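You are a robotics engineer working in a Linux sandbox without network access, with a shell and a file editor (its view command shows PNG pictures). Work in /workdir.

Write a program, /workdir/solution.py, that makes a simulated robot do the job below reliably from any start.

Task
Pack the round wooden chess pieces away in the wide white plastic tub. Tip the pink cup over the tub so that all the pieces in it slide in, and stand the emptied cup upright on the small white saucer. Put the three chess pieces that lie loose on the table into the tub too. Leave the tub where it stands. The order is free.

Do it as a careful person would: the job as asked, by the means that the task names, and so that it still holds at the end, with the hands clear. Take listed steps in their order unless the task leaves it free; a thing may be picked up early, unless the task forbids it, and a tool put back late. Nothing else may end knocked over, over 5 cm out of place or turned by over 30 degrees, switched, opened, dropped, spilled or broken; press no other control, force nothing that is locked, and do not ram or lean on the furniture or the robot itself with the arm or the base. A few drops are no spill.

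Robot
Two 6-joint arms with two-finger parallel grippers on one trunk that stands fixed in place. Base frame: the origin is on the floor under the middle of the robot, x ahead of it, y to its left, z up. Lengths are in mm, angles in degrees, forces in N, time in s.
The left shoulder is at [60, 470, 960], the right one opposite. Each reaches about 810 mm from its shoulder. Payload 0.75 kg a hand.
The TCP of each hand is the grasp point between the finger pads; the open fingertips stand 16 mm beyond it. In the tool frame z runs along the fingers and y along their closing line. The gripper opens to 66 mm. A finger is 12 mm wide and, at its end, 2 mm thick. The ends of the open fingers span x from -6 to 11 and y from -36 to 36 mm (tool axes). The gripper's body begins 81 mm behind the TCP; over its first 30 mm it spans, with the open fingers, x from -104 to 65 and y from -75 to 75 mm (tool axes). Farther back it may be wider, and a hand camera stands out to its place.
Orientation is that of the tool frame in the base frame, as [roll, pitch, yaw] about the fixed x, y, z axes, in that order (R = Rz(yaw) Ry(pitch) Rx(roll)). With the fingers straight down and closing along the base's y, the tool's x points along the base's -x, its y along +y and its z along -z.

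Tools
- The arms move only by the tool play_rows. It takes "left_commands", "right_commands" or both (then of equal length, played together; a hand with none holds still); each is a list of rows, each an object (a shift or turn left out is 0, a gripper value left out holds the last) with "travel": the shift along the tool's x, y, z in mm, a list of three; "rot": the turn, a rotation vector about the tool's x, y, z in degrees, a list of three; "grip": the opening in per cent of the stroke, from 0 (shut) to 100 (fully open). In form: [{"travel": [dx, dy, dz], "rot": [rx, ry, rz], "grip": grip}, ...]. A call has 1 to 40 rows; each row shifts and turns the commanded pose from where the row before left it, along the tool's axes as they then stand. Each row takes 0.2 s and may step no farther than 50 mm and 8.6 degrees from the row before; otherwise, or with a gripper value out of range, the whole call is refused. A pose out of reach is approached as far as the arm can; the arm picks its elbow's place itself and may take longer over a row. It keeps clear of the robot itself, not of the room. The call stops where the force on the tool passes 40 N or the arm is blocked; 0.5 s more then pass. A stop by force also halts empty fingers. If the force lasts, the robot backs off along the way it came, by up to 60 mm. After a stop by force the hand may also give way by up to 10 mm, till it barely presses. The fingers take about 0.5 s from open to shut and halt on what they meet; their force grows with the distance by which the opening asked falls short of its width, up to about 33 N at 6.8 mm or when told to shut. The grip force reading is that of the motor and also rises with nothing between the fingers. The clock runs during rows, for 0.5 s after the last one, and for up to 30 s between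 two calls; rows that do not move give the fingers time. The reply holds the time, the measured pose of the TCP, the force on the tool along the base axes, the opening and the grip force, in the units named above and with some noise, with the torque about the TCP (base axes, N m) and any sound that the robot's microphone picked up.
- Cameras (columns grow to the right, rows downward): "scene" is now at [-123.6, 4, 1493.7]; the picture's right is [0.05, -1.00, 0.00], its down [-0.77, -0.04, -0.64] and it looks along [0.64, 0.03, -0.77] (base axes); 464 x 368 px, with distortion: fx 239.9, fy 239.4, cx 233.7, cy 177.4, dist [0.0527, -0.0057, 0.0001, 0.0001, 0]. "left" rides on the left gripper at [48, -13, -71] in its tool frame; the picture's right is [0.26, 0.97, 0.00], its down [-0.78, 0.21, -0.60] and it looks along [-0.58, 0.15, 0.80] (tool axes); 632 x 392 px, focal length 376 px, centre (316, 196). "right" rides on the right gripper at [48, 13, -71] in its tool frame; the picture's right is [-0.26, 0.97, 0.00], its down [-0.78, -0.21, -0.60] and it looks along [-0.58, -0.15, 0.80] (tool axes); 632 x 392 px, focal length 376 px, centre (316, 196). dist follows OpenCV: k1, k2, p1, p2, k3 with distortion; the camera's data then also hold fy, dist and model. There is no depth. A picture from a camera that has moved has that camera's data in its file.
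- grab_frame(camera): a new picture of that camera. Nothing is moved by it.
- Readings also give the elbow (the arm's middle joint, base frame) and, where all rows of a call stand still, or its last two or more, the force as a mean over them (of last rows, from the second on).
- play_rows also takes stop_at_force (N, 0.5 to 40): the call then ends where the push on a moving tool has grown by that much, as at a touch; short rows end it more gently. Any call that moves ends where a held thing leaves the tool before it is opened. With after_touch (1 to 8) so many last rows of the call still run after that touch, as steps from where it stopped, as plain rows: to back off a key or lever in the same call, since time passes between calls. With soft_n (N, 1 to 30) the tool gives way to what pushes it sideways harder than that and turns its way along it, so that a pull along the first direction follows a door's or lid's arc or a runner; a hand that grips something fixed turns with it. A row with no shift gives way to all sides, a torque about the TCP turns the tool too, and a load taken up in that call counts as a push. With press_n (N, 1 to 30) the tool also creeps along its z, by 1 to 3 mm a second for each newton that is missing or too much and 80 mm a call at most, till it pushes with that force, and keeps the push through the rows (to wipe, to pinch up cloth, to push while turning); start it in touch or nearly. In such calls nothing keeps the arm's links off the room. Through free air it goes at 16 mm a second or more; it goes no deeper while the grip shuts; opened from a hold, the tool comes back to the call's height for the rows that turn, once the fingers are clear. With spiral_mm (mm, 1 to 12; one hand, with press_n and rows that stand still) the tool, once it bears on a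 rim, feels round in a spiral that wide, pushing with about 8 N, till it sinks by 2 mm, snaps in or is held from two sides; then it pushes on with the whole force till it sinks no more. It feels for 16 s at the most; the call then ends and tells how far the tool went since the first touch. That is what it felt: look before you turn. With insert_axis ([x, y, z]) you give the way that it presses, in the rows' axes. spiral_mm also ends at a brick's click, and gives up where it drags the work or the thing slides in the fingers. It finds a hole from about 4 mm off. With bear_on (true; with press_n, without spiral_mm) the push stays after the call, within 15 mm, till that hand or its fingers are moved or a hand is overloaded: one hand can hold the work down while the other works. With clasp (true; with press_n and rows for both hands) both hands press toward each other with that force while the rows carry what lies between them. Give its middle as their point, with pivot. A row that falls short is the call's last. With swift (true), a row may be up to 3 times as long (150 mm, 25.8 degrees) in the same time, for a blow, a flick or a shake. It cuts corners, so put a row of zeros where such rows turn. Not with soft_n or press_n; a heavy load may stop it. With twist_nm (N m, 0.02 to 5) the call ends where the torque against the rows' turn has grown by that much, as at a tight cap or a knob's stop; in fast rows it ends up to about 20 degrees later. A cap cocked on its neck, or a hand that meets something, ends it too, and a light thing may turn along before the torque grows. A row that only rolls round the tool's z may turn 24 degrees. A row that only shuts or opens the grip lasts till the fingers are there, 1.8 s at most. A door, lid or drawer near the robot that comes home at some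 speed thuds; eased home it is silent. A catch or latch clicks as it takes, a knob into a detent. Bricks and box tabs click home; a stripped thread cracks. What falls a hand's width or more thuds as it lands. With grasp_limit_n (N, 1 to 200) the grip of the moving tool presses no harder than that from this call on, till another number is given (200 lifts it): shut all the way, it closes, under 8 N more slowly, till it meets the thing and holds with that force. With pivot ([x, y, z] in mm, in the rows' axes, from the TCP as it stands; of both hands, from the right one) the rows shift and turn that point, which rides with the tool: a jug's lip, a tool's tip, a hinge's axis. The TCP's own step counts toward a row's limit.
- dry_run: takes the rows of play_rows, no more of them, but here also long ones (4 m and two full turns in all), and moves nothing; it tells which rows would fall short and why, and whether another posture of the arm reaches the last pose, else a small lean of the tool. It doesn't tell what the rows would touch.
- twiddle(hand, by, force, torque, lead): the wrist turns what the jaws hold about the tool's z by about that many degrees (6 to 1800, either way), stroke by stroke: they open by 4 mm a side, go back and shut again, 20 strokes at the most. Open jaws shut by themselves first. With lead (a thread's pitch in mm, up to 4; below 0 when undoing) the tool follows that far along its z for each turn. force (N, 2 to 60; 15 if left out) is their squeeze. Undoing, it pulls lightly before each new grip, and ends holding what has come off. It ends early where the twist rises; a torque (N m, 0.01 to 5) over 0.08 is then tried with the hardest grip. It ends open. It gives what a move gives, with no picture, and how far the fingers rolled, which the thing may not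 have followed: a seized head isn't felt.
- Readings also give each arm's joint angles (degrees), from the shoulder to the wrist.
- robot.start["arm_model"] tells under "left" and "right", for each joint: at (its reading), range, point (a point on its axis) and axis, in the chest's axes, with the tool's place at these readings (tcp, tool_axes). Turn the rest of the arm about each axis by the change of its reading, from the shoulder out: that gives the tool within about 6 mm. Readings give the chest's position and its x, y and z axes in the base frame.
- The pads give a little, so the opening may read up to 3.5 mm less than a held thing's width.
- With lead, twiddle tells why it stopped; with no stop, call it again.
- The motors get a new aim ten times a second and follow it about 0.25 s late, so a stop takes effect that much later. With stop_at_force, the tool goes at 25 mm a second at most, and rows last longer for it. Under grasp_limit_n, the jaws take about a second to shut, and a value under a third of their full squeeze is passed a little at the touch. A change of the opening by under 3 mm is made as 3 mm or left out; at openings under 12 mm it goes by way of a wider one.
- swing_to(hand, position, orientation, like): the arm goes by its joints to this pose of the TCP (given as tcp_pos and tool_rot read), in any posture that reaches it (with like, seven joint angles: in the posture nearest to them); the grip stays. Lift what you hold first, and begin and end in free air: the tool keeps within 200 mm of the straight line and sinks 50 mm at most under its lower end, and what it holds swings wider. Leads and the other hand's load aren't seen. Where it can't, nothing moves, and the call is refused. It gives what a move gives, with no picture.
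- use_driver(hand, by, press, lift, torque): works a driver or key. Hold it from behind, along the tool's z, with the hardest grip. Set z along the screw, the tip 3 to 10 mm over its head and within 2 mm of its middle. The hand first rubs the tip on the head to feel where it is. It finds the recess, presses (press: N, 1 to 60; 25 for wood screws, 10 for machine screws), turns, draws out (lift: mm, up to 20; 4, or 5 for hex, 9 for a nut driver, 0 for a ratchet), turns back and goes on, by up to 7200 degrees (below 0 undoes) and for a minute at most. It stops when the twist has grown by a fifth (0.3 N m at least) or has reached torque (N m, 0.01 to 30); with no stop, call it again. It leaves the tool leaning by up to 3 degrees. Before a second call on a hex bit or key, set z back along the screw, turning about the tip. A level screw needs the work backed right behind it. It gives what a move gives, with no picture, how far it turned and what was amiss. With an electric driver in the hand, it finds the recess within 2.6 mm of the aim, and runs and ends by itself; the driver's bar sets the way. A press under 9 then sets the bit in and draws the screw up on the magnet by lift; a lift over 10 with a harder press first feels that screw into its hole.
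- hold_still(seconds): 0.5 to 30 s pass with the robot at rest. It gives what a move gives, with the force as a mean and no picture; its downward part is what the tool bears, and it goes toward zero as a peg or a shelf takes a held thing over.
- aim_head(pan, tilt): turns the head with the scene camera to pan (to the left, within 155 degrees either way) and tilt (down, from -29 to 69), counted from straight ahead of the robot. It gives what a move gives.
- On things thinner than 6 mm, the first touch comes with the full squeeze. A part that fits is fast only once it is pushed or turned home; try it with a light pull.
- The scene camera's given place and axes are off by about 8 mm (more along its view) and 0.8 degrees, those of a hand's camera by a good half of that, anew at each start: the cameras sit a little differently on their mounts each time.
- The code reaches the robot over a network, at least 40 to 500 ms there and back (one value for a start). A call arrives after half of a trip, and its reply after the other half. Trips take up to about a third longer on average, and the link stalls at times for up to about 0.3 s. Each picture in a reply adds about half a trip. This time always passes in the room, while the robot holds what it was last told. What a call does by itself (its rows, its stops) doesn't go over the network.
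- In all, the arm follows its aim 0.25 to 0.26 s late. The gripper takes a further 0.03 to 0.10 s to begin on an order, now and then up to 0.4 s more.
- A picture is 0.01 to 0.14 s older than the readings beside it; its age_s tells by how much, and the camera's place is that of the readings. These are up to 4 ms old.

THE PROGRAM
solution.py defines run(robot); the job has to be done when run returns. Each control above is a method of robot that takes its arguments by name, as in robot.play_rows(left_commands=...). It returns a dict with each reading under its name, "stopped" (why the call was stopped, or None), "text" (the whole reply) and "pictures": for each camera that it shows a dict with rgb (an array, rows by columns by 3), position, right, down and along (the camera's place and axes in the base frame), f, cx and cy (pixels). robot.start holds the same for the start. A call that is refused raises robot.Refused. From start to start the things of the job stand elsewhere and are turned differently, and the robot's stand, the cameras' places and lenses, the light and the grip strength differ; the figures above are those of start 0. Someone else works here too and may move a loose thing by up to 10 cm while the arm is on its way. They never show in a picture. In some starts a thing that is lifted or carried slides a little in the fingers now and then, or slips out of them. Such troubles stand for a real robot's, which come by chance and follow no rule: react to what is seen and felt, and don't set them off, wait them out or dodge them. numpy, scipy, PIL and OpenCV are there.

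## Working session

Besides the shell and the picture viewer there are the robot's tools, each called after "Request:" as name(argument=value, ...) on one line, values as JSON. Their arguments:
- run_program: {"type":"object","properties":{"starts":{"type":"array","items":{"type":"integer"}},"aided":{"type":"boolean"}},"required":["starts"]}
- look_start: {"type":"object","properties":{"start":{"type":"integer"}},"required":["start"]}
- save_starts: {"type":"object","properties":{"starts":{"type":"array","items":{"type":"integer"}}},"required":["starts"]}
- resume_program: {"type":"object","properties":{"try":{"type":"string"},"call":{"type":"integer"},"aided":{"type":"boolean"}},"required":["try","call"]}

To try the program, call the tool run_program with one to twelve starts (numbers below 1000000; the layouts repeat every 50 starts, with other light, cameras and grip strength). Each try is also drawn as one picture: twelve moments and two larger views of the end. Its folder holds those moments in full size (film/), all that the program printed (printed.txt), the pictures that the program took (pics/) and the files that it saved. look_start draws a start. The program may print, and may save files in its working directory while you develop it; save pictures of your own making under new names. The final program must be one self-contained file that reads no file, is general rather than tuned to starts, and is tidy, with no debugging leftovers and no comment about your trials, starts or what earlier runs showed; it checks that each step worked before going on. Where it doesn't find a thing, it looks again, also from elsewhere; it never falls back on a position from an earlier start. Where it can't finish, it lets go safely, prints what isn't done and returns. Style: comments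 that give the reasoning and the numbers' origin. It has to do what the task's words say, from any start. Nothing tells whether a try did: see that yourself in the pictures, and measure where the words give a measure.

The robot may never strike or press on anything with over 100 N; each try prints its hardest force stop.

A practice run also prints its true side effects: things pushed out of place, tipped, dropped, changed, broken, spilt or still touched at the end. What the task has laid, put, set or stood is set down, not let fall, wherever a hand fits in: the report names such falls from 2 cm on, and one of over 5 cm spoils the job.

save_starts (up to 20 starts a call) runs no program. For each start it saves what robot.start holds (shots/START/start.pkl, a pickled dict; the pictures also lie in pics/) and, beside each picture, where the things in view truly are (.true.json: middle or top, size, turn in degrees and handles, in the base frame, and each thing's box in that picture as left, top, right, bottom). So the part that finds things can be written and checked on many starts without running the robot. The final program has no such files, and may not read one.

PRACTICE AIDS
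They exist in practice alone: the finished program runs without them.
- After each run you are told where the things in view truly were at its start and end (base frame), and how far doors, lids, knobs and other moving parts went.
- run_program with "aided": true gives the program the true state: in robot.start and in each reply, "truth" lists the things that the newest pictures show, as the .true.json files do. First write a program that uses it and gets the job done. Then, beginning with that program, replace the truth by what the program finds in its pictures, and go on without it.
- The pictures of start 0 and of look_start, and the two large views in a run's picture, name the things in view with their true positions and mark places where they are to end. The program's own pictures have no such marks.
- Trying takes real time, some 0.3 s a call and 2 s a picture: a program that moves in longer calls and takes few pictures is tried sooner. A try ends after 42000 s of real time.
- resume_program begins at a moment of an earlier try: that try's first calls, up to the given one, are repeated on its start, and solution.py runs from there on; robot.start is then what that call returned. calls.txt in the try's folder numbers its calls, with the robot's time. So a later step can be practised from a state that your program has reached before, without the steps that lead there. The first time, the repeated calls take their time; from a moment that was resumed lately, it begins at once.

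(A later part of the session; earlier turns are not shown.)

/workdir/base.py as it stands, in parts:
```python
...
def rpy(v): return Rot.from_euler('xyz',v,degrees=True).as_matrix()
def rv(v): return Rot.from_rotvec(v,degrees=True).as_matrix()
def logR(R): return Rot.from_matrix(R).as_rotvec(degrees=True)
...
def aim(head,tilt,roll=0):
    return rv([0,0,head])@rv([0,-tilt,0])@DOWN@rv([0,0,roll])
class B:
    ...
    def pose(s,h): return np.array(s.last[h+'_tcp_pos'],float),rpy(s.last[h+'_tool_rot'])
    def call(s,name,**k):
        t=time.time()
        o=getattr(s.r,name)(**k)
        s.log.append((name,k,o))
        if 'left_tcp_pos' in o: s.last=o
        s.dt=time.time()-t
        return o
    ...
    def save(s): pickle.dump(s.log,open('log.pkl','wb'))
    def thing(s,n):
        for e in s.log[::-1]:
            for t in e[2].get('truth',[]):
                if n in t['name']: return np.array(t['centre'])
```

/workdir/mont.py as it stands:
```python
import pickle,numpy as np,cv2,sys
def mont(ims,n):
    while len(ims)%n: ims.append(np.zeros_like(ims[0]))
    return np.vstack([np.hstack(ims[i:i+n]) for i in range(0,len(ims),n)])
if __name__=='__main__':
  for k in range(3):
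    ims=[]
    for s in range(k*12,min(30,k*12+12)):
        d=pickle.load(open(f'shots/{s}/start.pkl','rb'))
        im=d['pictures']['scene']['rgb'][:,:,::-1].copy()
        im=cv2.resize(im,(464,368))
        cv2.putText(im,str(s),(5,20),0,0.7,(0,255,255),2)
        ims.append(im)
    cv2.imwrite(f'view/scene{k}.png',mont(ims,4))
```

```bash
cd /workdir; cat > kin.py <<'E'
class Kin:
    def __init__(s,start,h):
        m=start['arm_model'][h]
        s.J=[i for i,a in enumerate(m['axis']) if np.linalg.norm(a)>0.5]
        C=np.array(start['chest axes']).T; c=np.array(start['chest position'])
        s.at=np.array(m['at'])[s.J]; s.rng=np.array(m['range'])[s.J]
        s.pt=np.array(m['point'])[s.J]@C.T+c
        s.ax=np.array(m['axis'])[s.J]@C.T; s.ax/=np.linalg.norm(s.ax,axis=1)[:,None]
        s.p0=C@np.array(m['tcp'])+c
        s.R0=Rot.from_matrix(C@np.array(m['tool_axes']).T).as_matrix()
    def fk(s,q,jac=False):
        R=np.eye(3); t=np.zeros(3); A=[];P=[]
        for a,pt,d in zip(s.ax,s.pt,q-s.at):
            A.append(R@a); P.append(R@pt+t)
            Q=cv2.Rodrigues(a*np.radians(d))[0]
            t=t+R@(pt-Q@pt); R=R@Q
        p=R@s.p0+t
        if not jac: return p,R@s.R0
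        A=np.array(A);P=np.array(P)
        return p,R@s.R0,np.vstack([np.cross(A,p-P).T*np.pi/180,A.T])
    def ik(s,p,R,q,it=40):
        q=np.array(q,float); W=np.array([1,1,1,3,3,3.])
        for _ in range(it):
            a,A,J=s.fk(q,True)
            e=np.r_[p-a,logR(R@A.T)]*W
            if np.linalg.norm(e)<0.02: break
            J=J*W[:,None]
            d=np.linalg.solve(J.T@J+0.01*np.eye(6),J.T@e)
            q+=d*min(1,15/np.abs(d).max())
        return q,np.linalg.norm(e)
E
python3 - <<'E'
exec(open('base.py').read()); exec(open('kin.py').read())
np.set_printoptions(suppress=True,precision=2,linewidth=160)
L=pickle.load(open('runs/003_start0/log.pkl','rb'))
K=Kin(L[0][2],'left')
p,R=np.array(L[0][2]['left_tcp_pos']),rpy(L[0][2]['left_tool_rot'])
for i,(n,k,o) in enumerate(L[:14]):
    if 'left_tcp_pos' not in o: continue
    q=np.array(o['left_joint angles'])[K.J]
    a,A=K.fk(q)
    if n=='play_rows':
        for r in k['left_commands']:
            p=p+R@np.array(r['travel']); R=R@rv(r.get('rot',[0,0,0]))
    qc,e=K.ik(p,R,q)
    qm,e=K.ik(np.array(o['left_tcp_pos']),rpy(o['left_tool_rot']),q)
    print(i,a-o['left_tcp_pos'],logR(A@rpy(o['left_tool_rot']).T),q,qm-qc)
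print(K.pt,K.ax,K.p0)
print([np.linalg.norm(K.pt[i+1]-K.pt[i]) for i in range(5)])
E
```

```text
0 [-0.02  0.01 -0.02] [ 0.05 -0.02  0.04] [52.1 17.9 68.4  0.  94.4 52. ] [0. 0. 0. 0. 0. 0.]
1 [0.02 0.42 0.05] [ 0.06 -0.08 -0.05] [49.6 14.5 74.8  0.1 92.7 49.5] [ 0.    1.68 -0.98  0.18  0.64  0.09]
2 [-0.39  0.39  0.26] [ 0.06 -0.08 -0.05] [49.6 14.4 75.   0.1 92.6 49.5] [-0.04  1.62 -0.81  0.18  0.52  0.05]
4 [ 0.06  0.15 -0.24] [ 0.04 -0.05 -0.02] [44.1  9.8 98.7  0.1 72.8 44.2] [ 0.14  1.18 -0.75  0.13  0.84  0.29]
5 [-0.25  0.5  -0.49] [0.07 0.02 0.05] [ 42.1  18.8 104.    0.2  56.6  42.2] [ 0.12 -0.54 -0.93  0.21  0.77  0.21]
6 [ 0.46  0.12 -0.08] [-0.08 -0.02  0.02] [ 40.4  24.3 102.5   0.3  52.9  40.4] [ 0.32 -0.64  0.07  0.2   0.3   0.4 ]
7 [ 0.32  0.12 -0.19] [0.   0.03 0.05] [ 39.1   8.  133.5  -3.9   9.5   5. ] [ 0.24  1.08 -0.41 -1.11  0.24  1.49]
8 [-0.18  0.12 -0.34] [0.02 0.06 0.  ] [ 39.   17.1 146.    1.7 -28.7  -0.6] [ 0.31 -1.25 -0.57  0.75  1.12 -0.24]
9 [-0.18  0.55 -1.  ] [ 0.07  0.08 -0.  ] [ 39.   -5.7 146.8   8.7  -5.1  -7.7] [-0.23  0.97  0.33 -1.96 -0.38  2.1 ]
10 [ 0.11 -0.29 -0.04] [-0.   -0.02 -0.05] [ 39.4  -6.1 146.5  11.1  -4.7  80. ] [ 0.1   0.63  0.13  0.6   0.03 -0.37]
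11 [ 0.15 -0.01  0.11] [ 0.02 -0.02  0.01] [ 39.6  -6.2 146.5  11.3  -4.8 160.1] [ 0.3   0.58  0.1  -0.03 -0.05  0.52]
12 [-0.12  0.07 -0.28] [0.08 0.02 0.01] [ 39.3  10.9 144.4   2.1 -20.5 169. ] [ 0.22 -1.32  0.46 -0.12  0.64  0.37]
13 [-0.07  0.2  -0.22] [ 0.09 -0.02  0.05] [ 39.1  -6.4 146.6   9.1  -5.1 161.7] [-0.24  0.37  0.15 -3.19 -0.32  3.06]
[[  60.   470.1  911.9]
 [  60.   470.1  959.9]
 [ 151.5  352.6 1227. ]
 [ 274.2  195.2 1239.9]
 [ 335.5  116.4 1246.3]
 [ 334.7  117.4 1141.6]] [[ 0.    0.   -1.  ]
 [ 0.79  0.61  0.  ]
 [ 0.79  0.61  0.  ]
 [-0.61  0.79 -0.06]
 [ 0.79  0.61 -0.  ]
 [ 0.01 -0.01  1.  ]] [ 334.   118.3 1046.6]
[np.float64(48.0), np.float64(305.8118866231331), np.float64(199.9911498041851), np.float64(100.04044182229505), np.float64(104.7078316077647)]
```

```bash
cd /workdir; cat > base2.py <<'E'
np.set_printoptions(suppress=True,precision=2,linewidth=170)
class B2(B):
    def __init__(s,robot):
        super().__init__(robot)
        s.K={h:Kin(robot.start,h) for h in s.cmd}
        s.qc={h:s.q(h) for h in s.cmd}
    def q(s,h):
        K=s.K[h]; return K.ik(*s.pose(h),np.array(s.last[h+'_joint angles'])[K.J])[0]
    def head(s,h,p):
        d=np.array(p)-s.K[h].pt[1]; return np.degrees(np.arctan2(d[1],d[0]))
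    def jgo(s,h,p,R,grip=None,step=30,turn=7,hold=0,seed=None,**k):
        K=s.K[h]; q0=s.qc[h]
        if seed is None:
            seed=q0.copy(); seed[3]=0; seed[5]=q0[5]+q0[3]
        q,e=K.ik(np.array(p,float),R,seed,100)
        if e>0.5 or (q<K.rng[:,0]).any() or (q>K.rng[:,1]).any(): print('unreachable',p,q,e); return
        return s.qgo(h,q,grip,step,turn,hold,**k)
    def qgo(s,h,q,grip=None,step=30,turn=7,hold=0,**k):
        K=s.K[h]; q0=s.qc[h]; n=1
        while True:
            P=[K.fk(q0+(q-q0)*i/n) for i in range(n+1)]
            rows=[{'travel':(a[1].T@(b[0]-a[0])).tolist(),'rot':logR(a[1].T@b[1]).tolist()} for a,b in zip(P,P[1:])]
            m=max(max(np.linalg.norm(r['travel'])/step,np.linalg.norm(r['rot'])/turn) for r in rows)
            if m<=1: break
            n=max(n+1,int(n*m))
        if grip is not None: rows[0]['grip']=grip
        rows+=[{'travel':[0,0,0]}]*hold
        for i in range(0,len(rows),40):
            o=s.call('play_rows',**{h+'_commands':rows[i:i+40]},**k)
        s.qc[h]=q; s.cmd[h]=p,R=K.fk(q); a,A=s.pose(h)
        print(len(s.log)-1,h,'cmd',p,'err',a-p,'dq',s.q(h)-q,'q',q.round(),'F',o[h+'_wrist_force'],'w',o[h+'_gripper_width'],o[h+'_finger_force'],o['stopped'],[x for x in o if 'reach' in x],'t',o['clock'])
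        return o
    def at(s,h,p,tilt,roll=0,**k):
        K=s.K[h]; hd=s.head(h,p); sg=1 if h=='left' else -1
        seed=np.array([-sg*hd,10,100,0,70-tilt,-sg*roll])
        return s.jgo(h,p,aim(hd,tilt,roll),seed=seed,**k)
    def pic(s,c):
        o=s.call('grab_frame',camera=c); print('   pic',len(s.log)-1,c); return o['pictures'][c]
E
cat > exp2.py <<'E'
def run(robot):
    b=B2(robot)
    try:
        cup=b.thing('cup'); dish=b.thing('dish'); tub=b.thing('basin'); pc=b.thing('black elephant')
        h='left'
        def u(h,p): a=np.radians(b.head(h,p)); return np.array([np.cos(a),np.sin(a),0])
        Z=np.array([0,0,1.])
        for g in (0,50,100):
            b.qgo(h,b.qc[h],grip=g,hold=2); b.pic(h)
        for p,t in [(cup-100*u(h,cup)+200*Z,0),(cup-30*u(h,cup)+100*Z,0),(cup-50*u(h,cup)+60*Z,30),(cup-60*u(h,cup)+40*Z,50),(cup-100*u(h,cup)+40*Z,50),
                    (cup+150*Z,10),(tub-100*u(h,tub)+200*Z,0),(tub-60*u(h,tub)+100*Z,10),(dish+200*Z,-30),(dish-20*u(h,dish)+80*Z,0),(dish-60*u(h,dish)+80*Z,20),(dish+250*Z,0)]:
            b.at(h,p,t,hold=1); b.pic(h)
        h='right'
        for p,t in [(pc-50*u(h,pc)+250*Z,-20),(pc-50*u(h,pc)+150*Z,0),(pc-20*u(h,pc)+70*Z,0),(pc+35*Z,0),(pc+200*Z,0),(tub-120*u(h,tub)+200*Z,0),(tub-20*u(h,tub)+120*Z,20)]:
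            b.at(h,p,t,hold=1); b.pic(h)
        b.pic('scene')
    finally: b.save()
E
cat base.py kin.py base2.py exp2.py > solution.py
```

```text
(no output)
```

Request:
run_program(starts=[0,3,8], aided=true)

```text
start 0: the program ran to its end; ended at 41 s after 45 calls; force stops 0; side effects: none; picture: runs/004_start0/film.png
truly, at the start (base frame, mm): plastic cup middle [400.0, 200.0, 755.0], turned 90.0 degrees; coconut basin middle [498.0, -2.0, 760.0], turned -107.0 degrees; red adviser chess piece middle [400.0, 200.0, 755.0], turned 90.0 degrees; red elephant chess piece middle [400.0, 200.0, 741.0], turned 90.0 degrees; dipping dish middle [243.0, 213.0, 741.0], turned 34.0 degrees; black general chess piece middle [573.0, -273.0, 737.0], turned 49.0 degrees; black elephant chess piece middle [364.0, -176.0, 737.0], turned -63.0 degrees; red horse chess piece middle [330.0, -42.0, 737.0], turned -158.0 degrees; folding table middle [450.0, 0.0, 365.0], turned 90.0 degrees
truly, at the end (base frame, mm): plastic cup middle [400.0, 200.0, 755.0], turned 90.0 degrees; coconut basin middle [498.0, -2.0, 760.0], turned -107.0 degrees; red adviser chess piece middle [400.0, 200.0, 755.0], turned 90.0 degrees; red elephant chess piece middle [400.0, 200.0, 741.0], turned 90.0 degrees; dipping dish middle [243.0, 213.0, 741.0], turned 34.0 degrees; black general chess piece middle [573.0, -273.0, 737.0], turned 49.0 degrees; black elephant chess piece middle [364.0, -176.0, 737.0], turned -63.0 degrees; red horse chess piece middle [330.0, -42.0, 737.0], turned -158.0 degrees; detergent tablet middle [670.0, 0.0, 743.0], turned 90.0 degrees; detergent tablet middle [670.0, -40.0, 743.0], turned 90.0 degrees; detergent tablet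 tray middle [670.0, 0.0, 737.0], turned 90.0 degrees; detergent tablet middle [670.0, 40.0, 743.0], turned 90.0 degrees; folding table middle [450.0, 0.0, 365.0], turned 90.0 degrees
 0.28] q [47. 42. 45.  0. 93. -0.] F [-18.8, 20.3, -6.5] w 66.1 0.1 None [] t 18.0
   pic 20 left
21 left cmd [457.19  41.99 860.  ] err [ 1.71 -1.19  9.1 ] dq [-0.03 -0.33 -1.1  -0.04  1.04  0.23] q [47. 46. 57.  0. 67. -0.] F [3.5, -2.7, 5.2] w 66.1 0.1 None [] t 19.7
   pic 22 left
23 left cmd [243. 213. 941.] err [ 2.5 -1.1 -6.1] dq [-0.23  0.99 -0.16 -0.04 -0.63 -0.07] q [55. 16. 97.  0. 97. -0.] F [7.9, -10.4, -3.2] w 66.1 0.0 None [] t 22.8
   pic 24 left
25 left cmd [231.4  229.29 821.  ] err [-0.   -0.39 -1.8 ] dq [ 0.11  0.59 -0.36 -0.15  0.28  0.28] q [ 55.   8. 131.   0.  41.  -0.] F [8.0, -9.7, -6.2] w 66.1 0.0 None [] t 24.9
   pic 26 left
27 left cmd [208.21 261.88 821.  ] err [ 14.19 -20.58  -2.8 ] dq [  0.01   8.43 -13.57   0.19  17.44  -0.1 ] q [ 55.  -6. 154.   0.  12.  -0.] F [5.6, -10.6, -6.3] w 66.1 0.1 None ['left hand out of reach, approached as far as the arm can'] t 25.9
   pic 28 left
29 left cmd [243. 213. 991.] err [ 34.1 -44.5 -13.8] dq [ -0.22  17.92 -18.91  -0.15  11.89  -0.26] q [ 55.  -7. 111.   0.  76.  -0.] F [-7.7, 11.7, -3.5] w 66.1 0.1 None [] t 28.4
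   pic 30 left
31 right cmd [ 328.05 -210.75  987.  ] err [1.25 1.65 6.6 ] dq [-0.04 -0.7  -0.52  0.17 -0.07 -0.07] q [ 44.  17.  83.  -0. 100.  -0.] F [0.1, 0.9, 4.6] w 66.1 0.1 None [] t 30.6
   pic 32 right
33 right cmd [ 328.05 -210.75  887.  ] err [ 0.75  0.05 -5.5 ] dq [-0.12  1.43 -0.86  0.11  0.83 -0.35] q [ 44.  11. 110.  -0.  59.  -0.] F [10.8, 12.3, -1.9] w 66.1 0.0 None [] t 32.3
   pic 34 right
35 right cmd [ 349.61 -189.91  807.  ] err [-0.81 -2.29  4.4 ] dq [-0.21 -1.    0.67  0.14  0.03 -0.36] q [ 44.  25. 107.  -0.  48.  -0.] F [-8.5, -7.9, 4.1] w 66.1 0.1 None [] t 33.7
   pic 36 right
37 right cmd [ 364. -176.  772.] err [-0.9 -2.3  4.4] dq [-0.19 -0.97  0.74  0.14  0.04 -0.45] q [ 44.  32. 103.  -0.  45.  -0.] F [-8.5, -8.8, 5.3] w 66.1 0.1 None [] t 35.0
   pic 38 right
39 right cmd [ 364. -176.  937.] err [ -2.3  -1.  -12.1] dq [ 0.03  1.22  0.63  0.21 -0.45 -0.31] q [44. 16. 93. -0. 71. -0.] F [-0.1, 0.8, -8.4] w 66.1 0.1 None [] t 37.1
   pic 40 right
41 right cmd [415.99 -89.61 960.  ] err [ 0.21 -0.59  2.7 ] dq [-0.1  -0.55  0.45  0.1  -0.39  0.09] q [47. 35. 57. -0. 88. -0.] F [-15.2, -17.3, -5.3] w 66.1 0.0 None [] t 38.9
   pic 42 right
43 right cmd [484.33 -16.6  880.  ] err [ 0.17 -0.6   3.8 ] dq [-0.03  0.14 -1.12 -0.06  1.48  0.18] q [47. 46. 55. -0. 59. -0.] F [-15.6, -16.6, -0.6] w 66.1 0.1 None [] t 40.8
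   pic 44 right
   pic 45 scene

start 3: the program ran to its end; ended at 48 s after 44 calls; force stops 0; side effects: none; picture: runs/004_start3/film.png
truly, at the start (base frame, mm): plastic cup middle [400.0, 200.0, 755.0], turned 90.0 degrees; coconut basin middle [530.0, 0.0, 760.0], turned 90.0 degrees; red adviser chess piece middle [400.0, 200.0, 755.0], turned 90.0 degrees; red elephant chess piece middle [400.0, 200.0, 741.0], turned 90.0 degrees; dipping dish middle [258.0, 227.0, 741.0], turned 100.0 degrees; black general chess piece middle [431.0, -204.0, 737.0], turned -90.0 degrees; black elephant chess piece middle [355.0, 5.0, 737.0], turned 44.0 degrees; red horse chess piece middle [280.0, -109.0, 737.0], turned 4.0 degrees; folding table middle [450.0, 0.0, 365.0], turned 90.0 degrees
truly, at the end (base frame, mm): plastic cup middle [400.0, 200.0, 755.0], turned 90.0 degrees; coconut basin middle [530.0, 0.0, 760.0], turned 90.0 degrees; red adviser chess piece middle [400.0, 200.0, 755.0], turned 90.0 degrees; dipping dish middle [258.0, 227.0, 741.0], turned 100.0 degrees; black general chess piece middle [431.0, -204.0, 737.0], turned -90.0 degrees; black elephant chess piece middle [355.0, 5.0, 737.0], turned 44.0 degrees; red horse chess piece middle [280.0, -109.0, 737.0], turned 4.0 degrees; detergent tablet middle [670.0, -40.0, 743.0], turned 90.0 degrees; detergent tablet tray middle [670.0, 0.0, 737.0], turned 90.0 degrees; detergent tablet middle [670.0, 40.0, 743.0], turned 90.0 degrees; folding table middle [450.0, 0.0, 365.0], turned 90.0 degrees
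 18.6
   pic 18 left
19 left cmd [459.29  70.72 960.  ] err [0.71 0.08 2.6 ] dq [-0.13 -0.05 -0.41  0.2   0.16 -0.08] q [ 45.  51.  28.  -0. 101.  -0.] F [-22.3, 22.6, -8.3] w 66.0 0.0 None [] t 21.4
   pic 20 left
21 left cmd [487.58  42.43 860.  ] err [ 1.72 -1.53  7.3 ] dq [-0.11  0.01 -1.38  0.31  0.97 -0.1 ] q [45. 52. 46. -0. 72. -0.] F [6.4, -7.2, 6.0] w 66.0 0.1 None [] t 23.4
   pic 22 left
23 left cmd [258. 227. 941.] err [ 2.6 -1.7 -5.8] dq [-0.11  1.01 -0.28 -0.09 -0.63  0.01] q [51. 16. 98. -0. 97. -0.] F [10.6, -12.2, -2.9] w 66.0 0.1 None [] t 27.0
   pic 24 left
25 left cmd [245.37 242.51 821.  ] err [-0.67 -0.91 -2.6 ] dq [ 0.21  0.82 -0.47  0.    0.35  0.24] q [ 51.   8. 132.  -0.  40.  -0.] F [7.7, -10.3, -4.5] w 66.0 0.0 None [] t 29.5
   pic 26 left
27 left cmd [220.11 273.52 821.  ] err [ 4.69 -7.32 -1.1 ] dq [ 0.3   2.6  -4.21 -0.36  5.31  0.38] q [ 51.  -6. 154.  -0.  12.  -0.] F [7.0, -10.5, -5.3] w 66.0 0.1 None ['left hand out of reach, approached as far as the arm can'] t 31.1
   pic 28 left
29 left cmd [258. 227. 991.] err [  9.1 -11.7  -2. ] dq [ 0.05  4.61 -4.72  0.01  2.91  0.19] q [ 51.  -7. 111.  -0.  76.  -0.] F [-8.2, 9.5, -5.7] w 66.0 0.1 None [] t 33.9
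   pic 30 left
unreachable [328.62 -37.47 987.  ] [ 58.15  58.87  10.     0.   130.66  -0.05] 11.783524565221644
   pic 31 right
32 right cmd [328.62 -37.47 887.  ] err [0.98 1.27 6.5 ] dq [-0.1  -0.63 -0.17  0.21  0.   -0.1 ] q [58. 35. 71.  0. 74. -0.] F [3.4, 5.0, 6.2] w 66.0 0.0 None [] t 37.2
   pic 33 right
34 right cmd [344.45 -11.99 807.  ] err [-0.85 -2.21  1.5 ] dq [-0.08 -0.56  0.77  0.11 -0.11 -0.07] q [58. 47. 65.  0. 68. -0.] F [-11.0, -18.6, 2.8] w 66.0 0.1 None [] t 39.0
   pic 35 right
36 right cmd [355.     4.99 772.  ] err [-0.1  -1.39  1.2 ] dq [-0.1  -0.58  0.92  0.11 -0.54 -0.09] q [58. 55. 56.  0. 68. -0.] F [-14.4, -23.6, 2.9] w 66.0 0.2 None [] t 40.6
   pic 37 right
38 right cmd [355.   5. 937.] err [ -1.4  -3.  -21.6] dq [-0.08  1.45  1.44  0.1  -0.69 -0.02] q [58. 47. 40.  0. 93. -0.] F [-2.7, -4.6, -9.1] w 66.0 0.1 None [] t 43.0
   pic 39 right
40 right cmd [445.14 -84.84 960.  ] err [  0.36   0.74 -15.8 ] dq [-0.04  1.46  0.36  0.19 -0.62 -0.24] q [45. 42. 45.  0. 93. -0.] F [22.8, 24.0, 3.2] w 66.0 0.1 None [] t 45.2
   pic 41 right
42 right cmd [515.85 -14.14 880.  ] err [-2.55 -0.76  1.5 ] dq [-0.06 -0.2  -0.04  0.6   0.84 -0.39] q [45. 54. 40.  0. 66. -0.] F [-22.8, -22.4, -1.6] w 66.0 0.0 None [] t 47.5
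   pic 43 right
   pic 44 scene

start 8: the program ran to its end; ended at 44 s after 42 calls; force stops 0; side effects: none; picture: runs/004_start8/film.png
truly, at the start (base frame, mm): plastic cup middle [450.0, 200.0, 755.0], turned 90.0 degrees; coconut basin middle [559.0, 15.0, 760.0], turned 175.0 degrees; red adviser chess piece middle [450.0, 200.0, 755.0], turned 90.0 degrees; dipping dish middle [243.0, 168.0, 741.0], turned 74.0 degrees; black general chess piece middle [396.0, -276.0, 737.0], turned -6.0 degrees; black elephant chess piece middle [485.0, -137.0, 737.0], turned -37.0 degrees; red horse chess piece middle [308.0, -37.0, 737.0], turned -15.0 degrees; folding table middle [500.0, 0.0, 365.0], turned 90.0 degrees
truly, at the end (base frame, mm): plastic cup middle [450.0, 200.0, 755.0], turned 90.0 degrees; coconut basin middle [559.0, 15.0, 760.0], turned 175.0 degrees; red adviser chess piece middle [450.0, 200.0, 755.0], turned 90.0 degrees; dipping dish middle [243.0, 168.0, 741.0], turned 74.0 degrees; black general chess piece middle [396.0, -276.0, 737.0], turned -6.0 degrees; black elephant chess piece middle [485.0, -137.0, 737.0], turned -37.0 degrees; red horse chess piece middle [308.0, -37.0, 737.0], turned -15.0 degrees; detergent tablet middle [720.0, -40.0, 743.0], turned 90.0 degrees; folding table middle [500.0, 0.0, 365.0], turned 90.0 degrees; detergent tablet middle [720.0, 0.0, 743.0], turned 90.0 degrees; detergent tablet tray middle [720.0, 0.0, 737.0], turned 90.0 degrees; detergent tablet middle [720.0, 40.0, 743.0], turned 90.0 degrees
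9   0.4 -11.9] dq [-0.01  1.03  0.67  0.68 -0.41 -0.19] q [35. 21. 92. -0. 57. -0.] F [-2.5, 1.1, -8.2] w 66.0 0.0 None [] t 18.9
   pic 18 left
unreachable [485.11  82.38 960.  ] [ 42.36  57.09  16.27   0.   106.44  -0.04] 2.8482695223610426
   pic 19 left
20 left cmd [514.66  55.43 860.  ] err [ 0.54 -0.73  3.8 ] dq [-0.1  -0.03 -0.65  0.38  0.48  0.07] q [42. 56. 39. -0. 76. -0.] F [5.2, -4.9, 3.7] w 66.0 0.0 None [] t 21.9
   pic 21 left
22 left cmd [243. 168. 941.] err [ 3.1 -1.6 -8.4] dq [-0.25  1.43 -0.42 -0.07 -0.51  0.03] q [ 59.  23.  87.  -0. 101.  -0.] F [9.9, -14.8, -3.3] w 66.0 0.1 None [] t 25.3
   pic 23 left
24 left cmd [232.64 185.11 821.  ] err [-0.14  1.19 -4.3 ] dq [-0.09  0.92 -0.29  0.01  0.27  0.21] q [ 59.  13. 123.  -0.  44.  -0.] F [7.2, -13.0, -6.0] w 66.0 0.1 None [] t 27.8
   pic 25 left
26 left cmd [211.92 219.33 821.  ] err [ 17.08 -22.83  -0.3 ] dq [ -0.35   7.27 -13.42  -0.46  16.55   1.14] q [ 59.   0. 147.   0.  13.  -0.] F [11.8, -14.3, -2.2] w 65.2 0.0 None ['left hand out of reach, approached as far as the arm can'] t 29.2
   pic 27 left
28 left cmd [243. 168. 991.] err [ 26.2 -44.8 -10.8] dq [  0.19  16.63 -19.79  -0.15  13.16   0.29] q [ 59.   0. 103.  -0.  77.  -0.] F [-8.4, 14.2, -5.2] w 66.0 0.1 None [] t 32.1
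   pic 29 left
30 right cmd [ 445.65 -167.85  987.  ] err [-0.15  0.15  3.1 ] dq [-0.09 -0.33 -0.07  0.32  0.    0.09] q [ 38.  49.  30.  -0. 122.  -0.] F [-25.3, -18.4, -9.5] w 66.0 0.1 None [] t 34.8
   pic 31 right
32 right cmd [ 445.65 -167.86  887.  ] err [ -1.15  -0.64 -12.6 ] dq [-0.06  1.84 -0.63  0.22  0.59  0.07] q [38. 31. 78. -0. 71. -0.] F [16.8, 12.6, -2.1] w 66.0 0.1 None [] t 36.8
   pic 33 right
34 right cmd [ 469.26 -149.34  807.  ] err [-1.46 -0.46  3.4 ] dq [-0.02 -0.39  0.02  0.22  0.66  0.09] q [38. 43. 72. -0. 64. -0.] F [-14.2, -12.1, 2.8] w 66.0 0.1 None [] t 38.7
   pic 35 right
36 right cmd [ 485. -137.  772.] err [-1.4 -0.3  3.8] dq [-0.01 -0.51  0.2   0.22  0.5  -0.  ] q [38. 51. 65. -0. 64. -0.] F [-16.4, -11.9, 4.1] w 66.0 0.2 None [] t 40.3
   pic 37 right
38 right cmd [ 485. -137.  937.] err [ -2.1  -1.  -20.3] dq [-0.02  2.11  0.09  0.2   0.2   0.07] q [38. 40. 52. -0. 88. -0.] F [-1.7, -0.2, -9.1] w 66.0 0.0 None [] t 42.8
   pic 39 right
unreachable [472.97 -68.66 960.  ] [ 44.2   56.37  17.78  -0.   105.62  -0.04] 3.3845613442361087
   pic 40 right
unreachable [544.66   1.06 880.  ] [44.2  69.36 10.   -0.   80.02 -0.04] 11.062791846559168
   pic 41 right
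   pic 42 scene
```

```bash
cd /workdir; cat > show.py <<'E'
import pickle,sys,numpy as np,cv2
from mont import mont
def load(run): return pickle.load(open(f'runs/{run}/log.pkl','rb'))
if __name__=='__main__':
    L=load(sys.argv[1]); a,b=int(sys.argv[2]),int(sys.argv[3]); n=int(sys.argv[4]) if len(sys.argv)>4 else 3
    sc=float(sys.argv[5]) if len(sys.argv)>5 else 1
    ims=[]
    for i,(nm,k,o) in enumerate(L):
        if nm=='grab_frame' and a<=i<=b:
            for c,p in o['pictures'].items():
                im=cv2.resize(p['rgb'][:,:,::-1].copy(),(int(632*sc),int(392*sc)),interpolation=cv2.INTER_AREA); cv2.putText(im,f'{i}{c}',(5,20),0,0.6,(0,255,255),2); ims.append(im)
    cv2.imwrite('view/m.png',mont(ims,n))
E
python3 show.py 004_start0 0 28; cp view/m.png view/m1.png;  python3 show.py 004_start0 29 44; python3 -c "
from show import *
L=load('004_start0'); print([l for l in L[27][2]['text'].split('\n') if 'reach' in l]);L=load('004_start8'); print([l for l in L[26][2]['text'].split('\n') if 'reach' in l])"; head -24 runs/004_start0/printed.txt
```

```text
["left hand out of reach, approached as far as the arm can: row 2 (row 2: the arm would meet the robot's body; short by 10.0 mm and 5.0 degrees)"]
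["left hand out of reach, approached as far as the arm can: row 2 (row 2: the arm would meet the robot's body; short by 8.0 mm and 4.0 degrees)"]
1 left cmd [ 333.9  118.3 1046.7] err [ 0.1  0.1 -0. ] dq [ 0.01  0.06 -0.08 -0.06  0.11  0.  ] q [52. 18. 68.  0. 94. 52.] F [2.5, -2.4, 2.7] w 0.0 25.7 None [] t 1.6
   pic 2 left
3 left cmd [ 333.9  118.3 1046.7] err [-0.1 -0.1  0.1] dq [ 0.02  0.01 -0.03  0.    0.02  0.02] q [52. 18. 68.  0. 94. 52.] F [-4.4, 5.5, -6.0] w 33.1 0.1 None [] t 3.0
   pic 4 left
5 left cmd [ 333.9  118.3 1046.7] err [0.2 0.1 0.1] dq [ 0.03  0.02 -0.06 -0.14  0.05  0.02] q [52. 18. 68.  0. 94. 52.] F [2.5, -1.7, 3.0] w 66.1 0.1 None [] t 4.5
   pic 6 left
7 left cmd [321.7 262.2 955. ] err [-0.2 -1.  -3.9] dq [-0.03  0.78 -0.14  0.32  0.05  0.12] q [ 38.  -1. 112.   0.  69.  -0.] F [12.3, -9.4, 0.5] w 66.1 0.1 None [] t 6.7
   pic 8 left
9 left cmd [376.51 218.66 855.  ] err [-2.61  1.54  3.9 ] dq [-0.09 -0.93  0.61  0.36  0.22  0.07] q [ 38.  19. 105.   0.  56.  -0.] F [-10.2, 8.0, 2.2] w 66.1 0.0 None [] t 8.6
   pic 10 left
11 left cmd [360.85 231.1  815.  ] err [-0.35 -0.6  -4.7 ] dq [-0.02  0.94 -0.54  3.93  0.51 -3.44] q [ 38.  12. 135.   0.   3.  -0.] F [9.4, -8.1, -7.4] w 66.1 0.1 None [] t 10.4
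   pic 12 left
13 left cmd [353.02 237.32 795.  ] err [ 4.18 -3.22  7.5 ] dq [ 0.2  -0.99 -0.4   0.65  0.19 -0.34] q [ 38.  21. 148.   0. -39.  -0.] F [3.9, -2.0, 7.2] w 66.1 0.0 None [] t 11.8
   pic 14 left
15 left cmd [321.7 262.2 795. ] err [ 1.7 -2.6 -2.4] dq [ 0.17  0.68 -0.74 -0.    0.25  0.08] q [ 38.  20. 156.   0. -45.  -0.] F [4.6, -5.9, -11.1] w 66.1 0.1 None [] t 13.1
   pic 16 left
17 left cmd [400.   200.   904.99] err [ -1.5    0.4  -11.59] dq [ 0.04  1.5   0.07  0.1  -0.17  0.04] q [ 38.  14. 102.   0.  53.  -0.] F [0.1, 0.4, -8.6] w 66.1 0.1 None [] t 15.8
   pic 18 left
19 left cmd [429.99  71.31 960.  ] err [-0.09  0.09  4.6 ] dq [ 0.04 -0.42 -0.11 -0.1   0.13  0.28] q [47. 42. 45.  0. 93. -0.] F [-18.8, 20.3, -6.5] w 66.1 0.1 None [] t 18.0
   pic 20 left
21 left cmd [457.19  41.99 860.  ] err [ 1.71 -1.19  9.1 ] dq [-0.03 -0.33 -1.1  -0.04  1.04  0.23] q [47. 46. 57.  0. 67. -0.] F [3.5, -2.7, 5.2] w 66.1 0.1 None [] t 19.7
   pic 22 left
23 left cmd [243. 213. 941.] err [ 2.5 -1.1 -6.1] dq [-0.23  0.99 -0.16 -0.04 -0.63 -0.07] q [55. 16. 97.  0. 97. -0.] F [7.9, -10.4, -3.2] w 66.1 0.0 None [] t 22.8
   pic 24 left
```

View /workdir/view/m1.png

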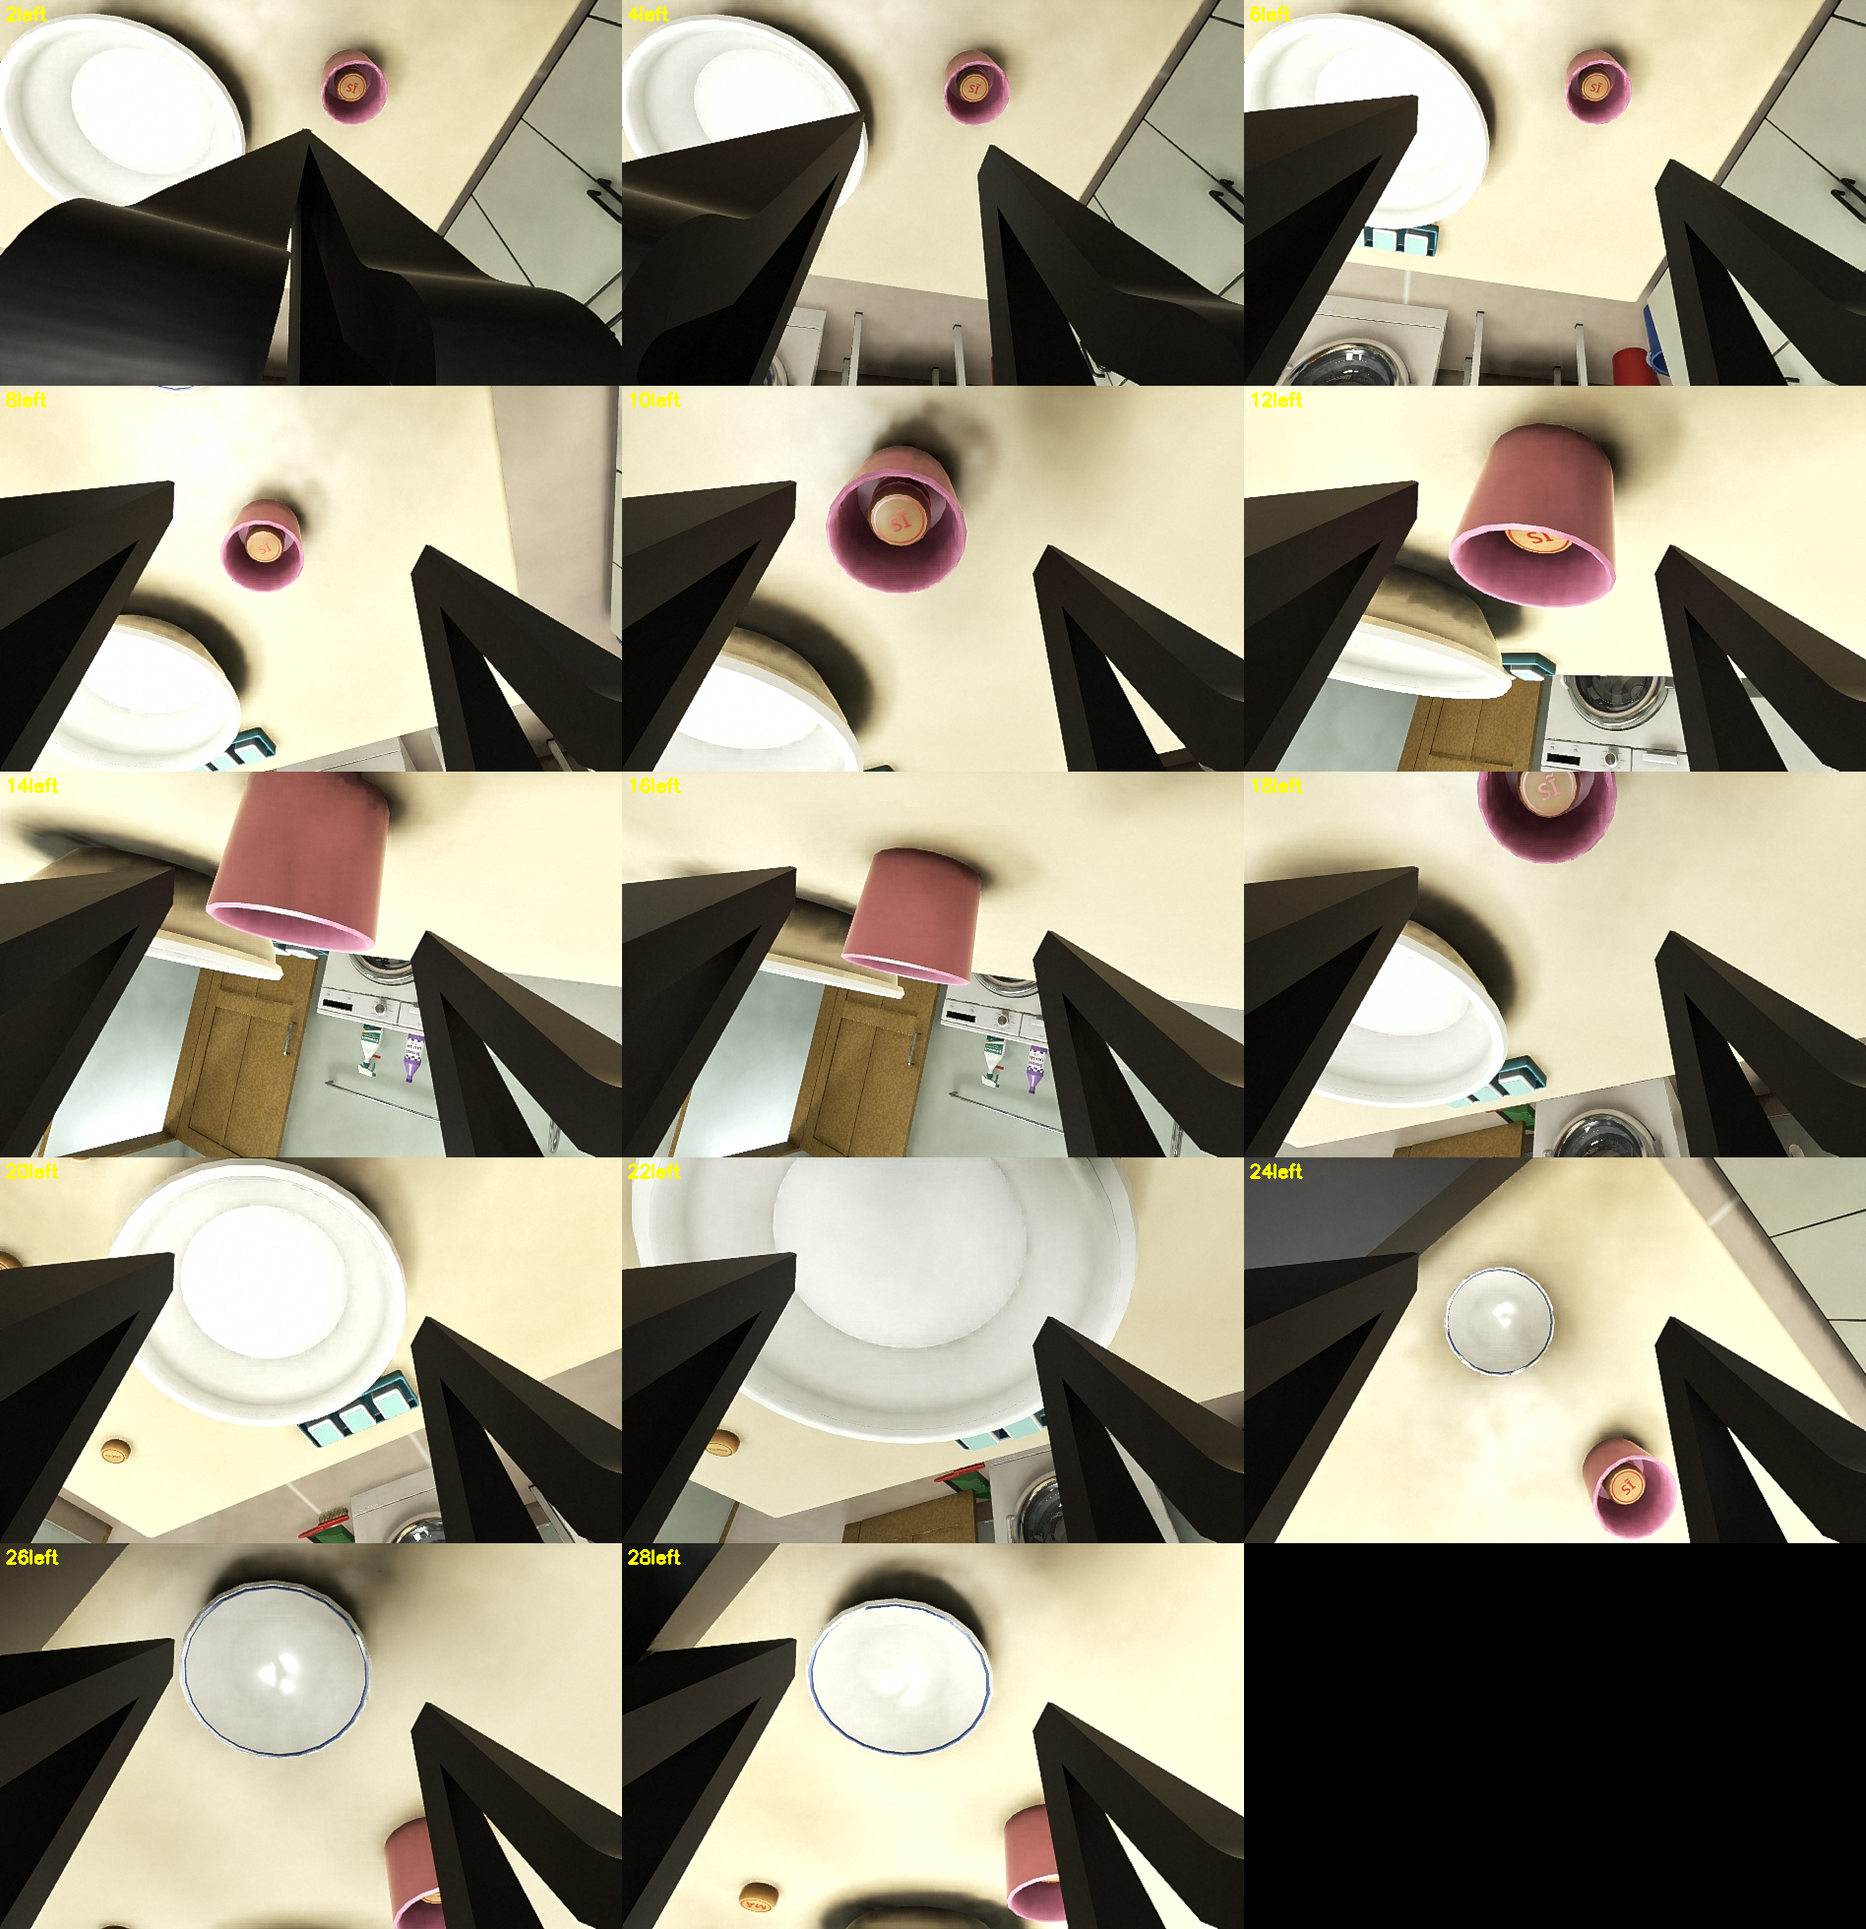

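View /workdir/view/m.png

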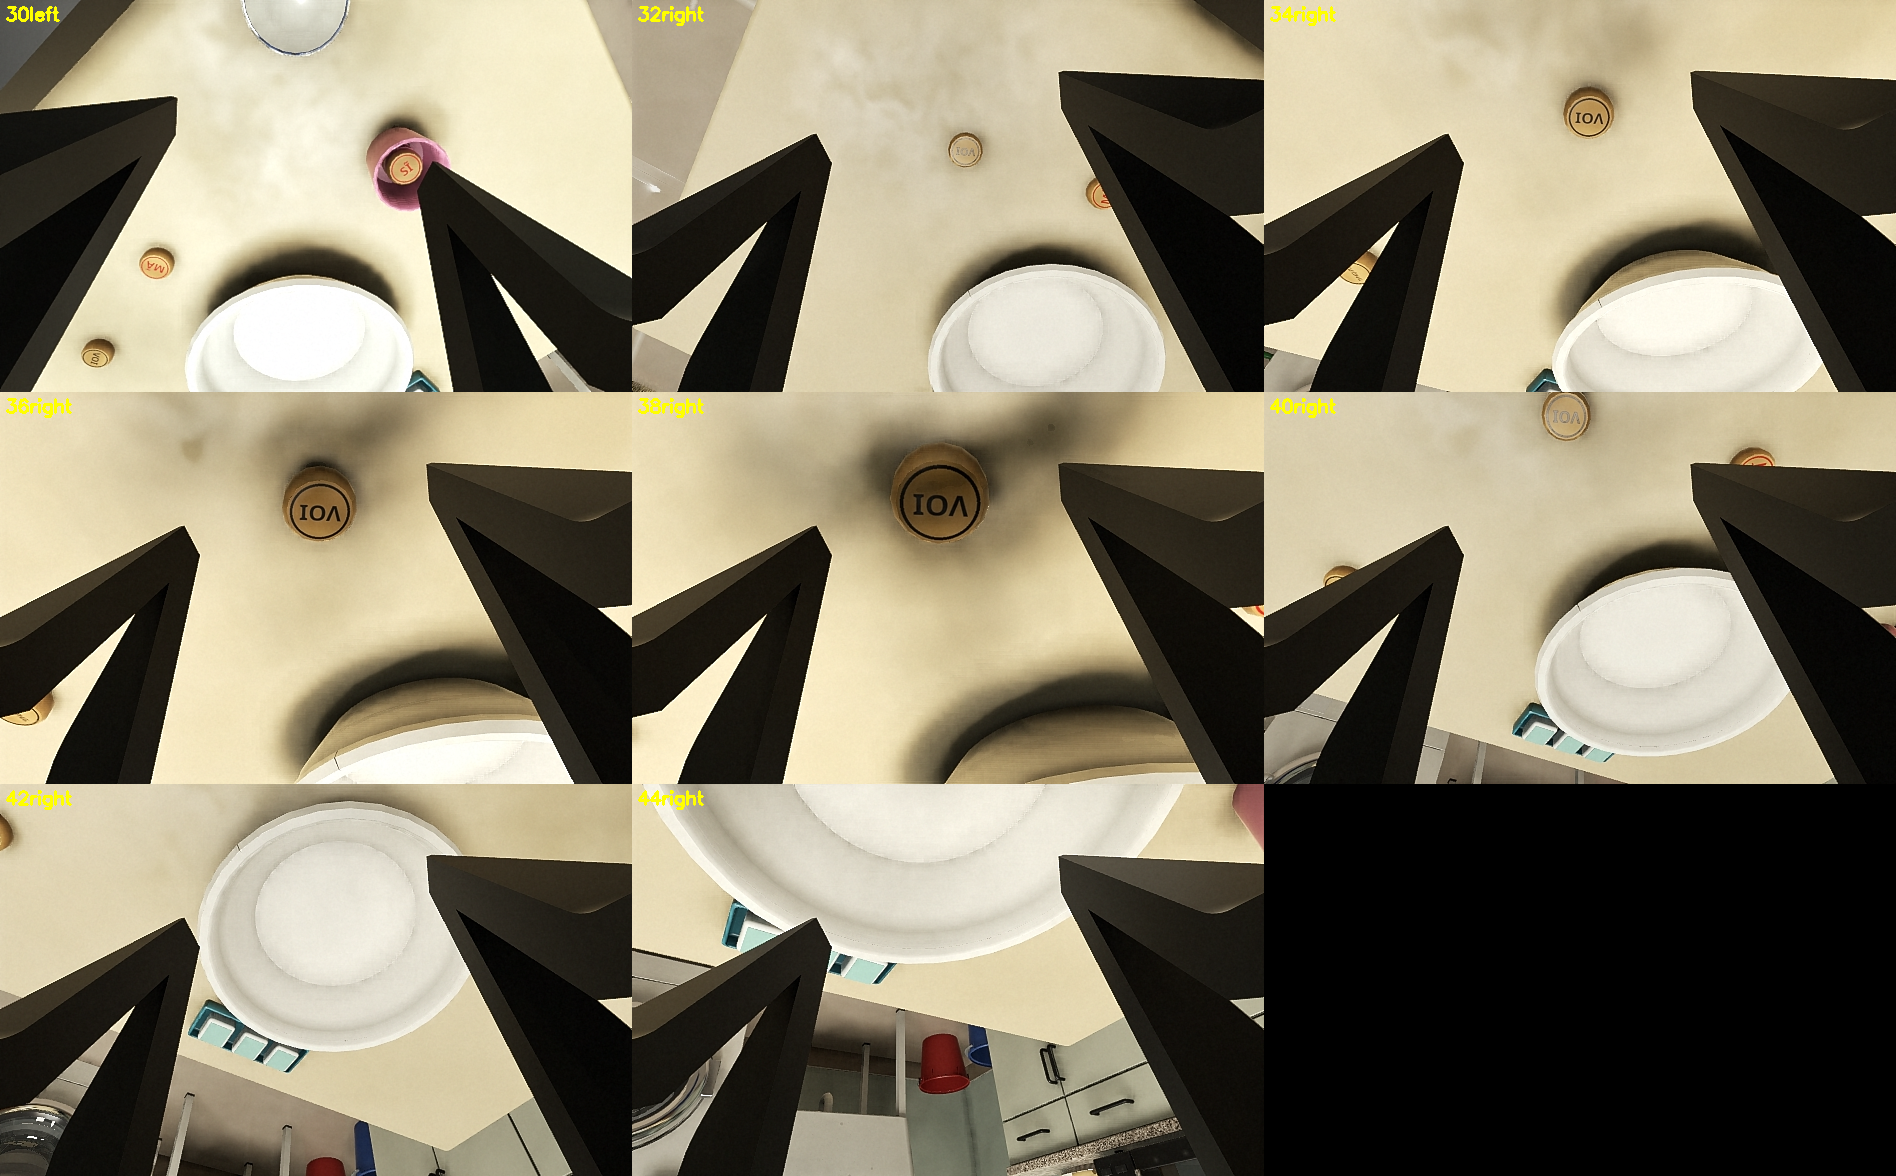

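```bash
cd /workdir; python3 - <<'E'
exec(open('base.py').read())
from mont import mont
np.set_printoptions(suppress=True,precision=3,linewidth=160)
for h in ['left','right']:
  for s in [0,1,2]:
    d=pickle.load(open(f'shots/{s}/start.pkl','rb')); P=d['pictures'][h]
    R=rpy(d[h+'_tool_rot']); print(h,R.T@(P['position']-d[h+'_tcp_pos']),R.T@P['right'],R.T@P['down'],R.T@P['along'])
ims=[]
for s in [0,5,8,20]:
    d=pickle.load(open(f'shots/{s}/start.pkl','rb'))
    im=d['pictures']['left']['rgb'][:,:,::-1]
    im=(255*(im/255.)**0.45).astype(np.uint8)
    ims.append(cv2.resize(im[40:330,60:560],None,fx=1.8,fy=1.8,interpolation=cv2.INTER_CUBIC))
cv2.imwrite('view/m.png',mont(ims,2))
E
```

```text
left [ 47.471 -13.563 -70.991] [ 0.254  0.967 -0.001] [-0.775  0.203 -0.598] [-0.578  0.153  0.801]
left [ 48.821 -11.943 -70.822] [ 0.255  0.967 -0.001] [-0.776  0.204 -0.597] [-0.577  0.153  0.802]
left [ 48.87  -13.008 -70.538] [ 0.257  0.966 -0.   ] [-0.775  0.206 -0.597] [-0.577  0.153  0.802]
right [ 48.446  13.169 -70.565] [-0.258  0.966 -0.002] [-0.774 -0.208 -0.598] [-0.578 -0.153  0.801]
right [ 47.596  12.229 -70.934] [-0.256  0.967  0.001] [-0.776 -0.205 -0.597] [-0.577 -0.153  0.803]
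right [ 47.346  12.896 -70.74 ] [-0.256  0.967 -0.001] [-0.775 -0.206 -0.598] [-0.578 -0.152  0.802]
```

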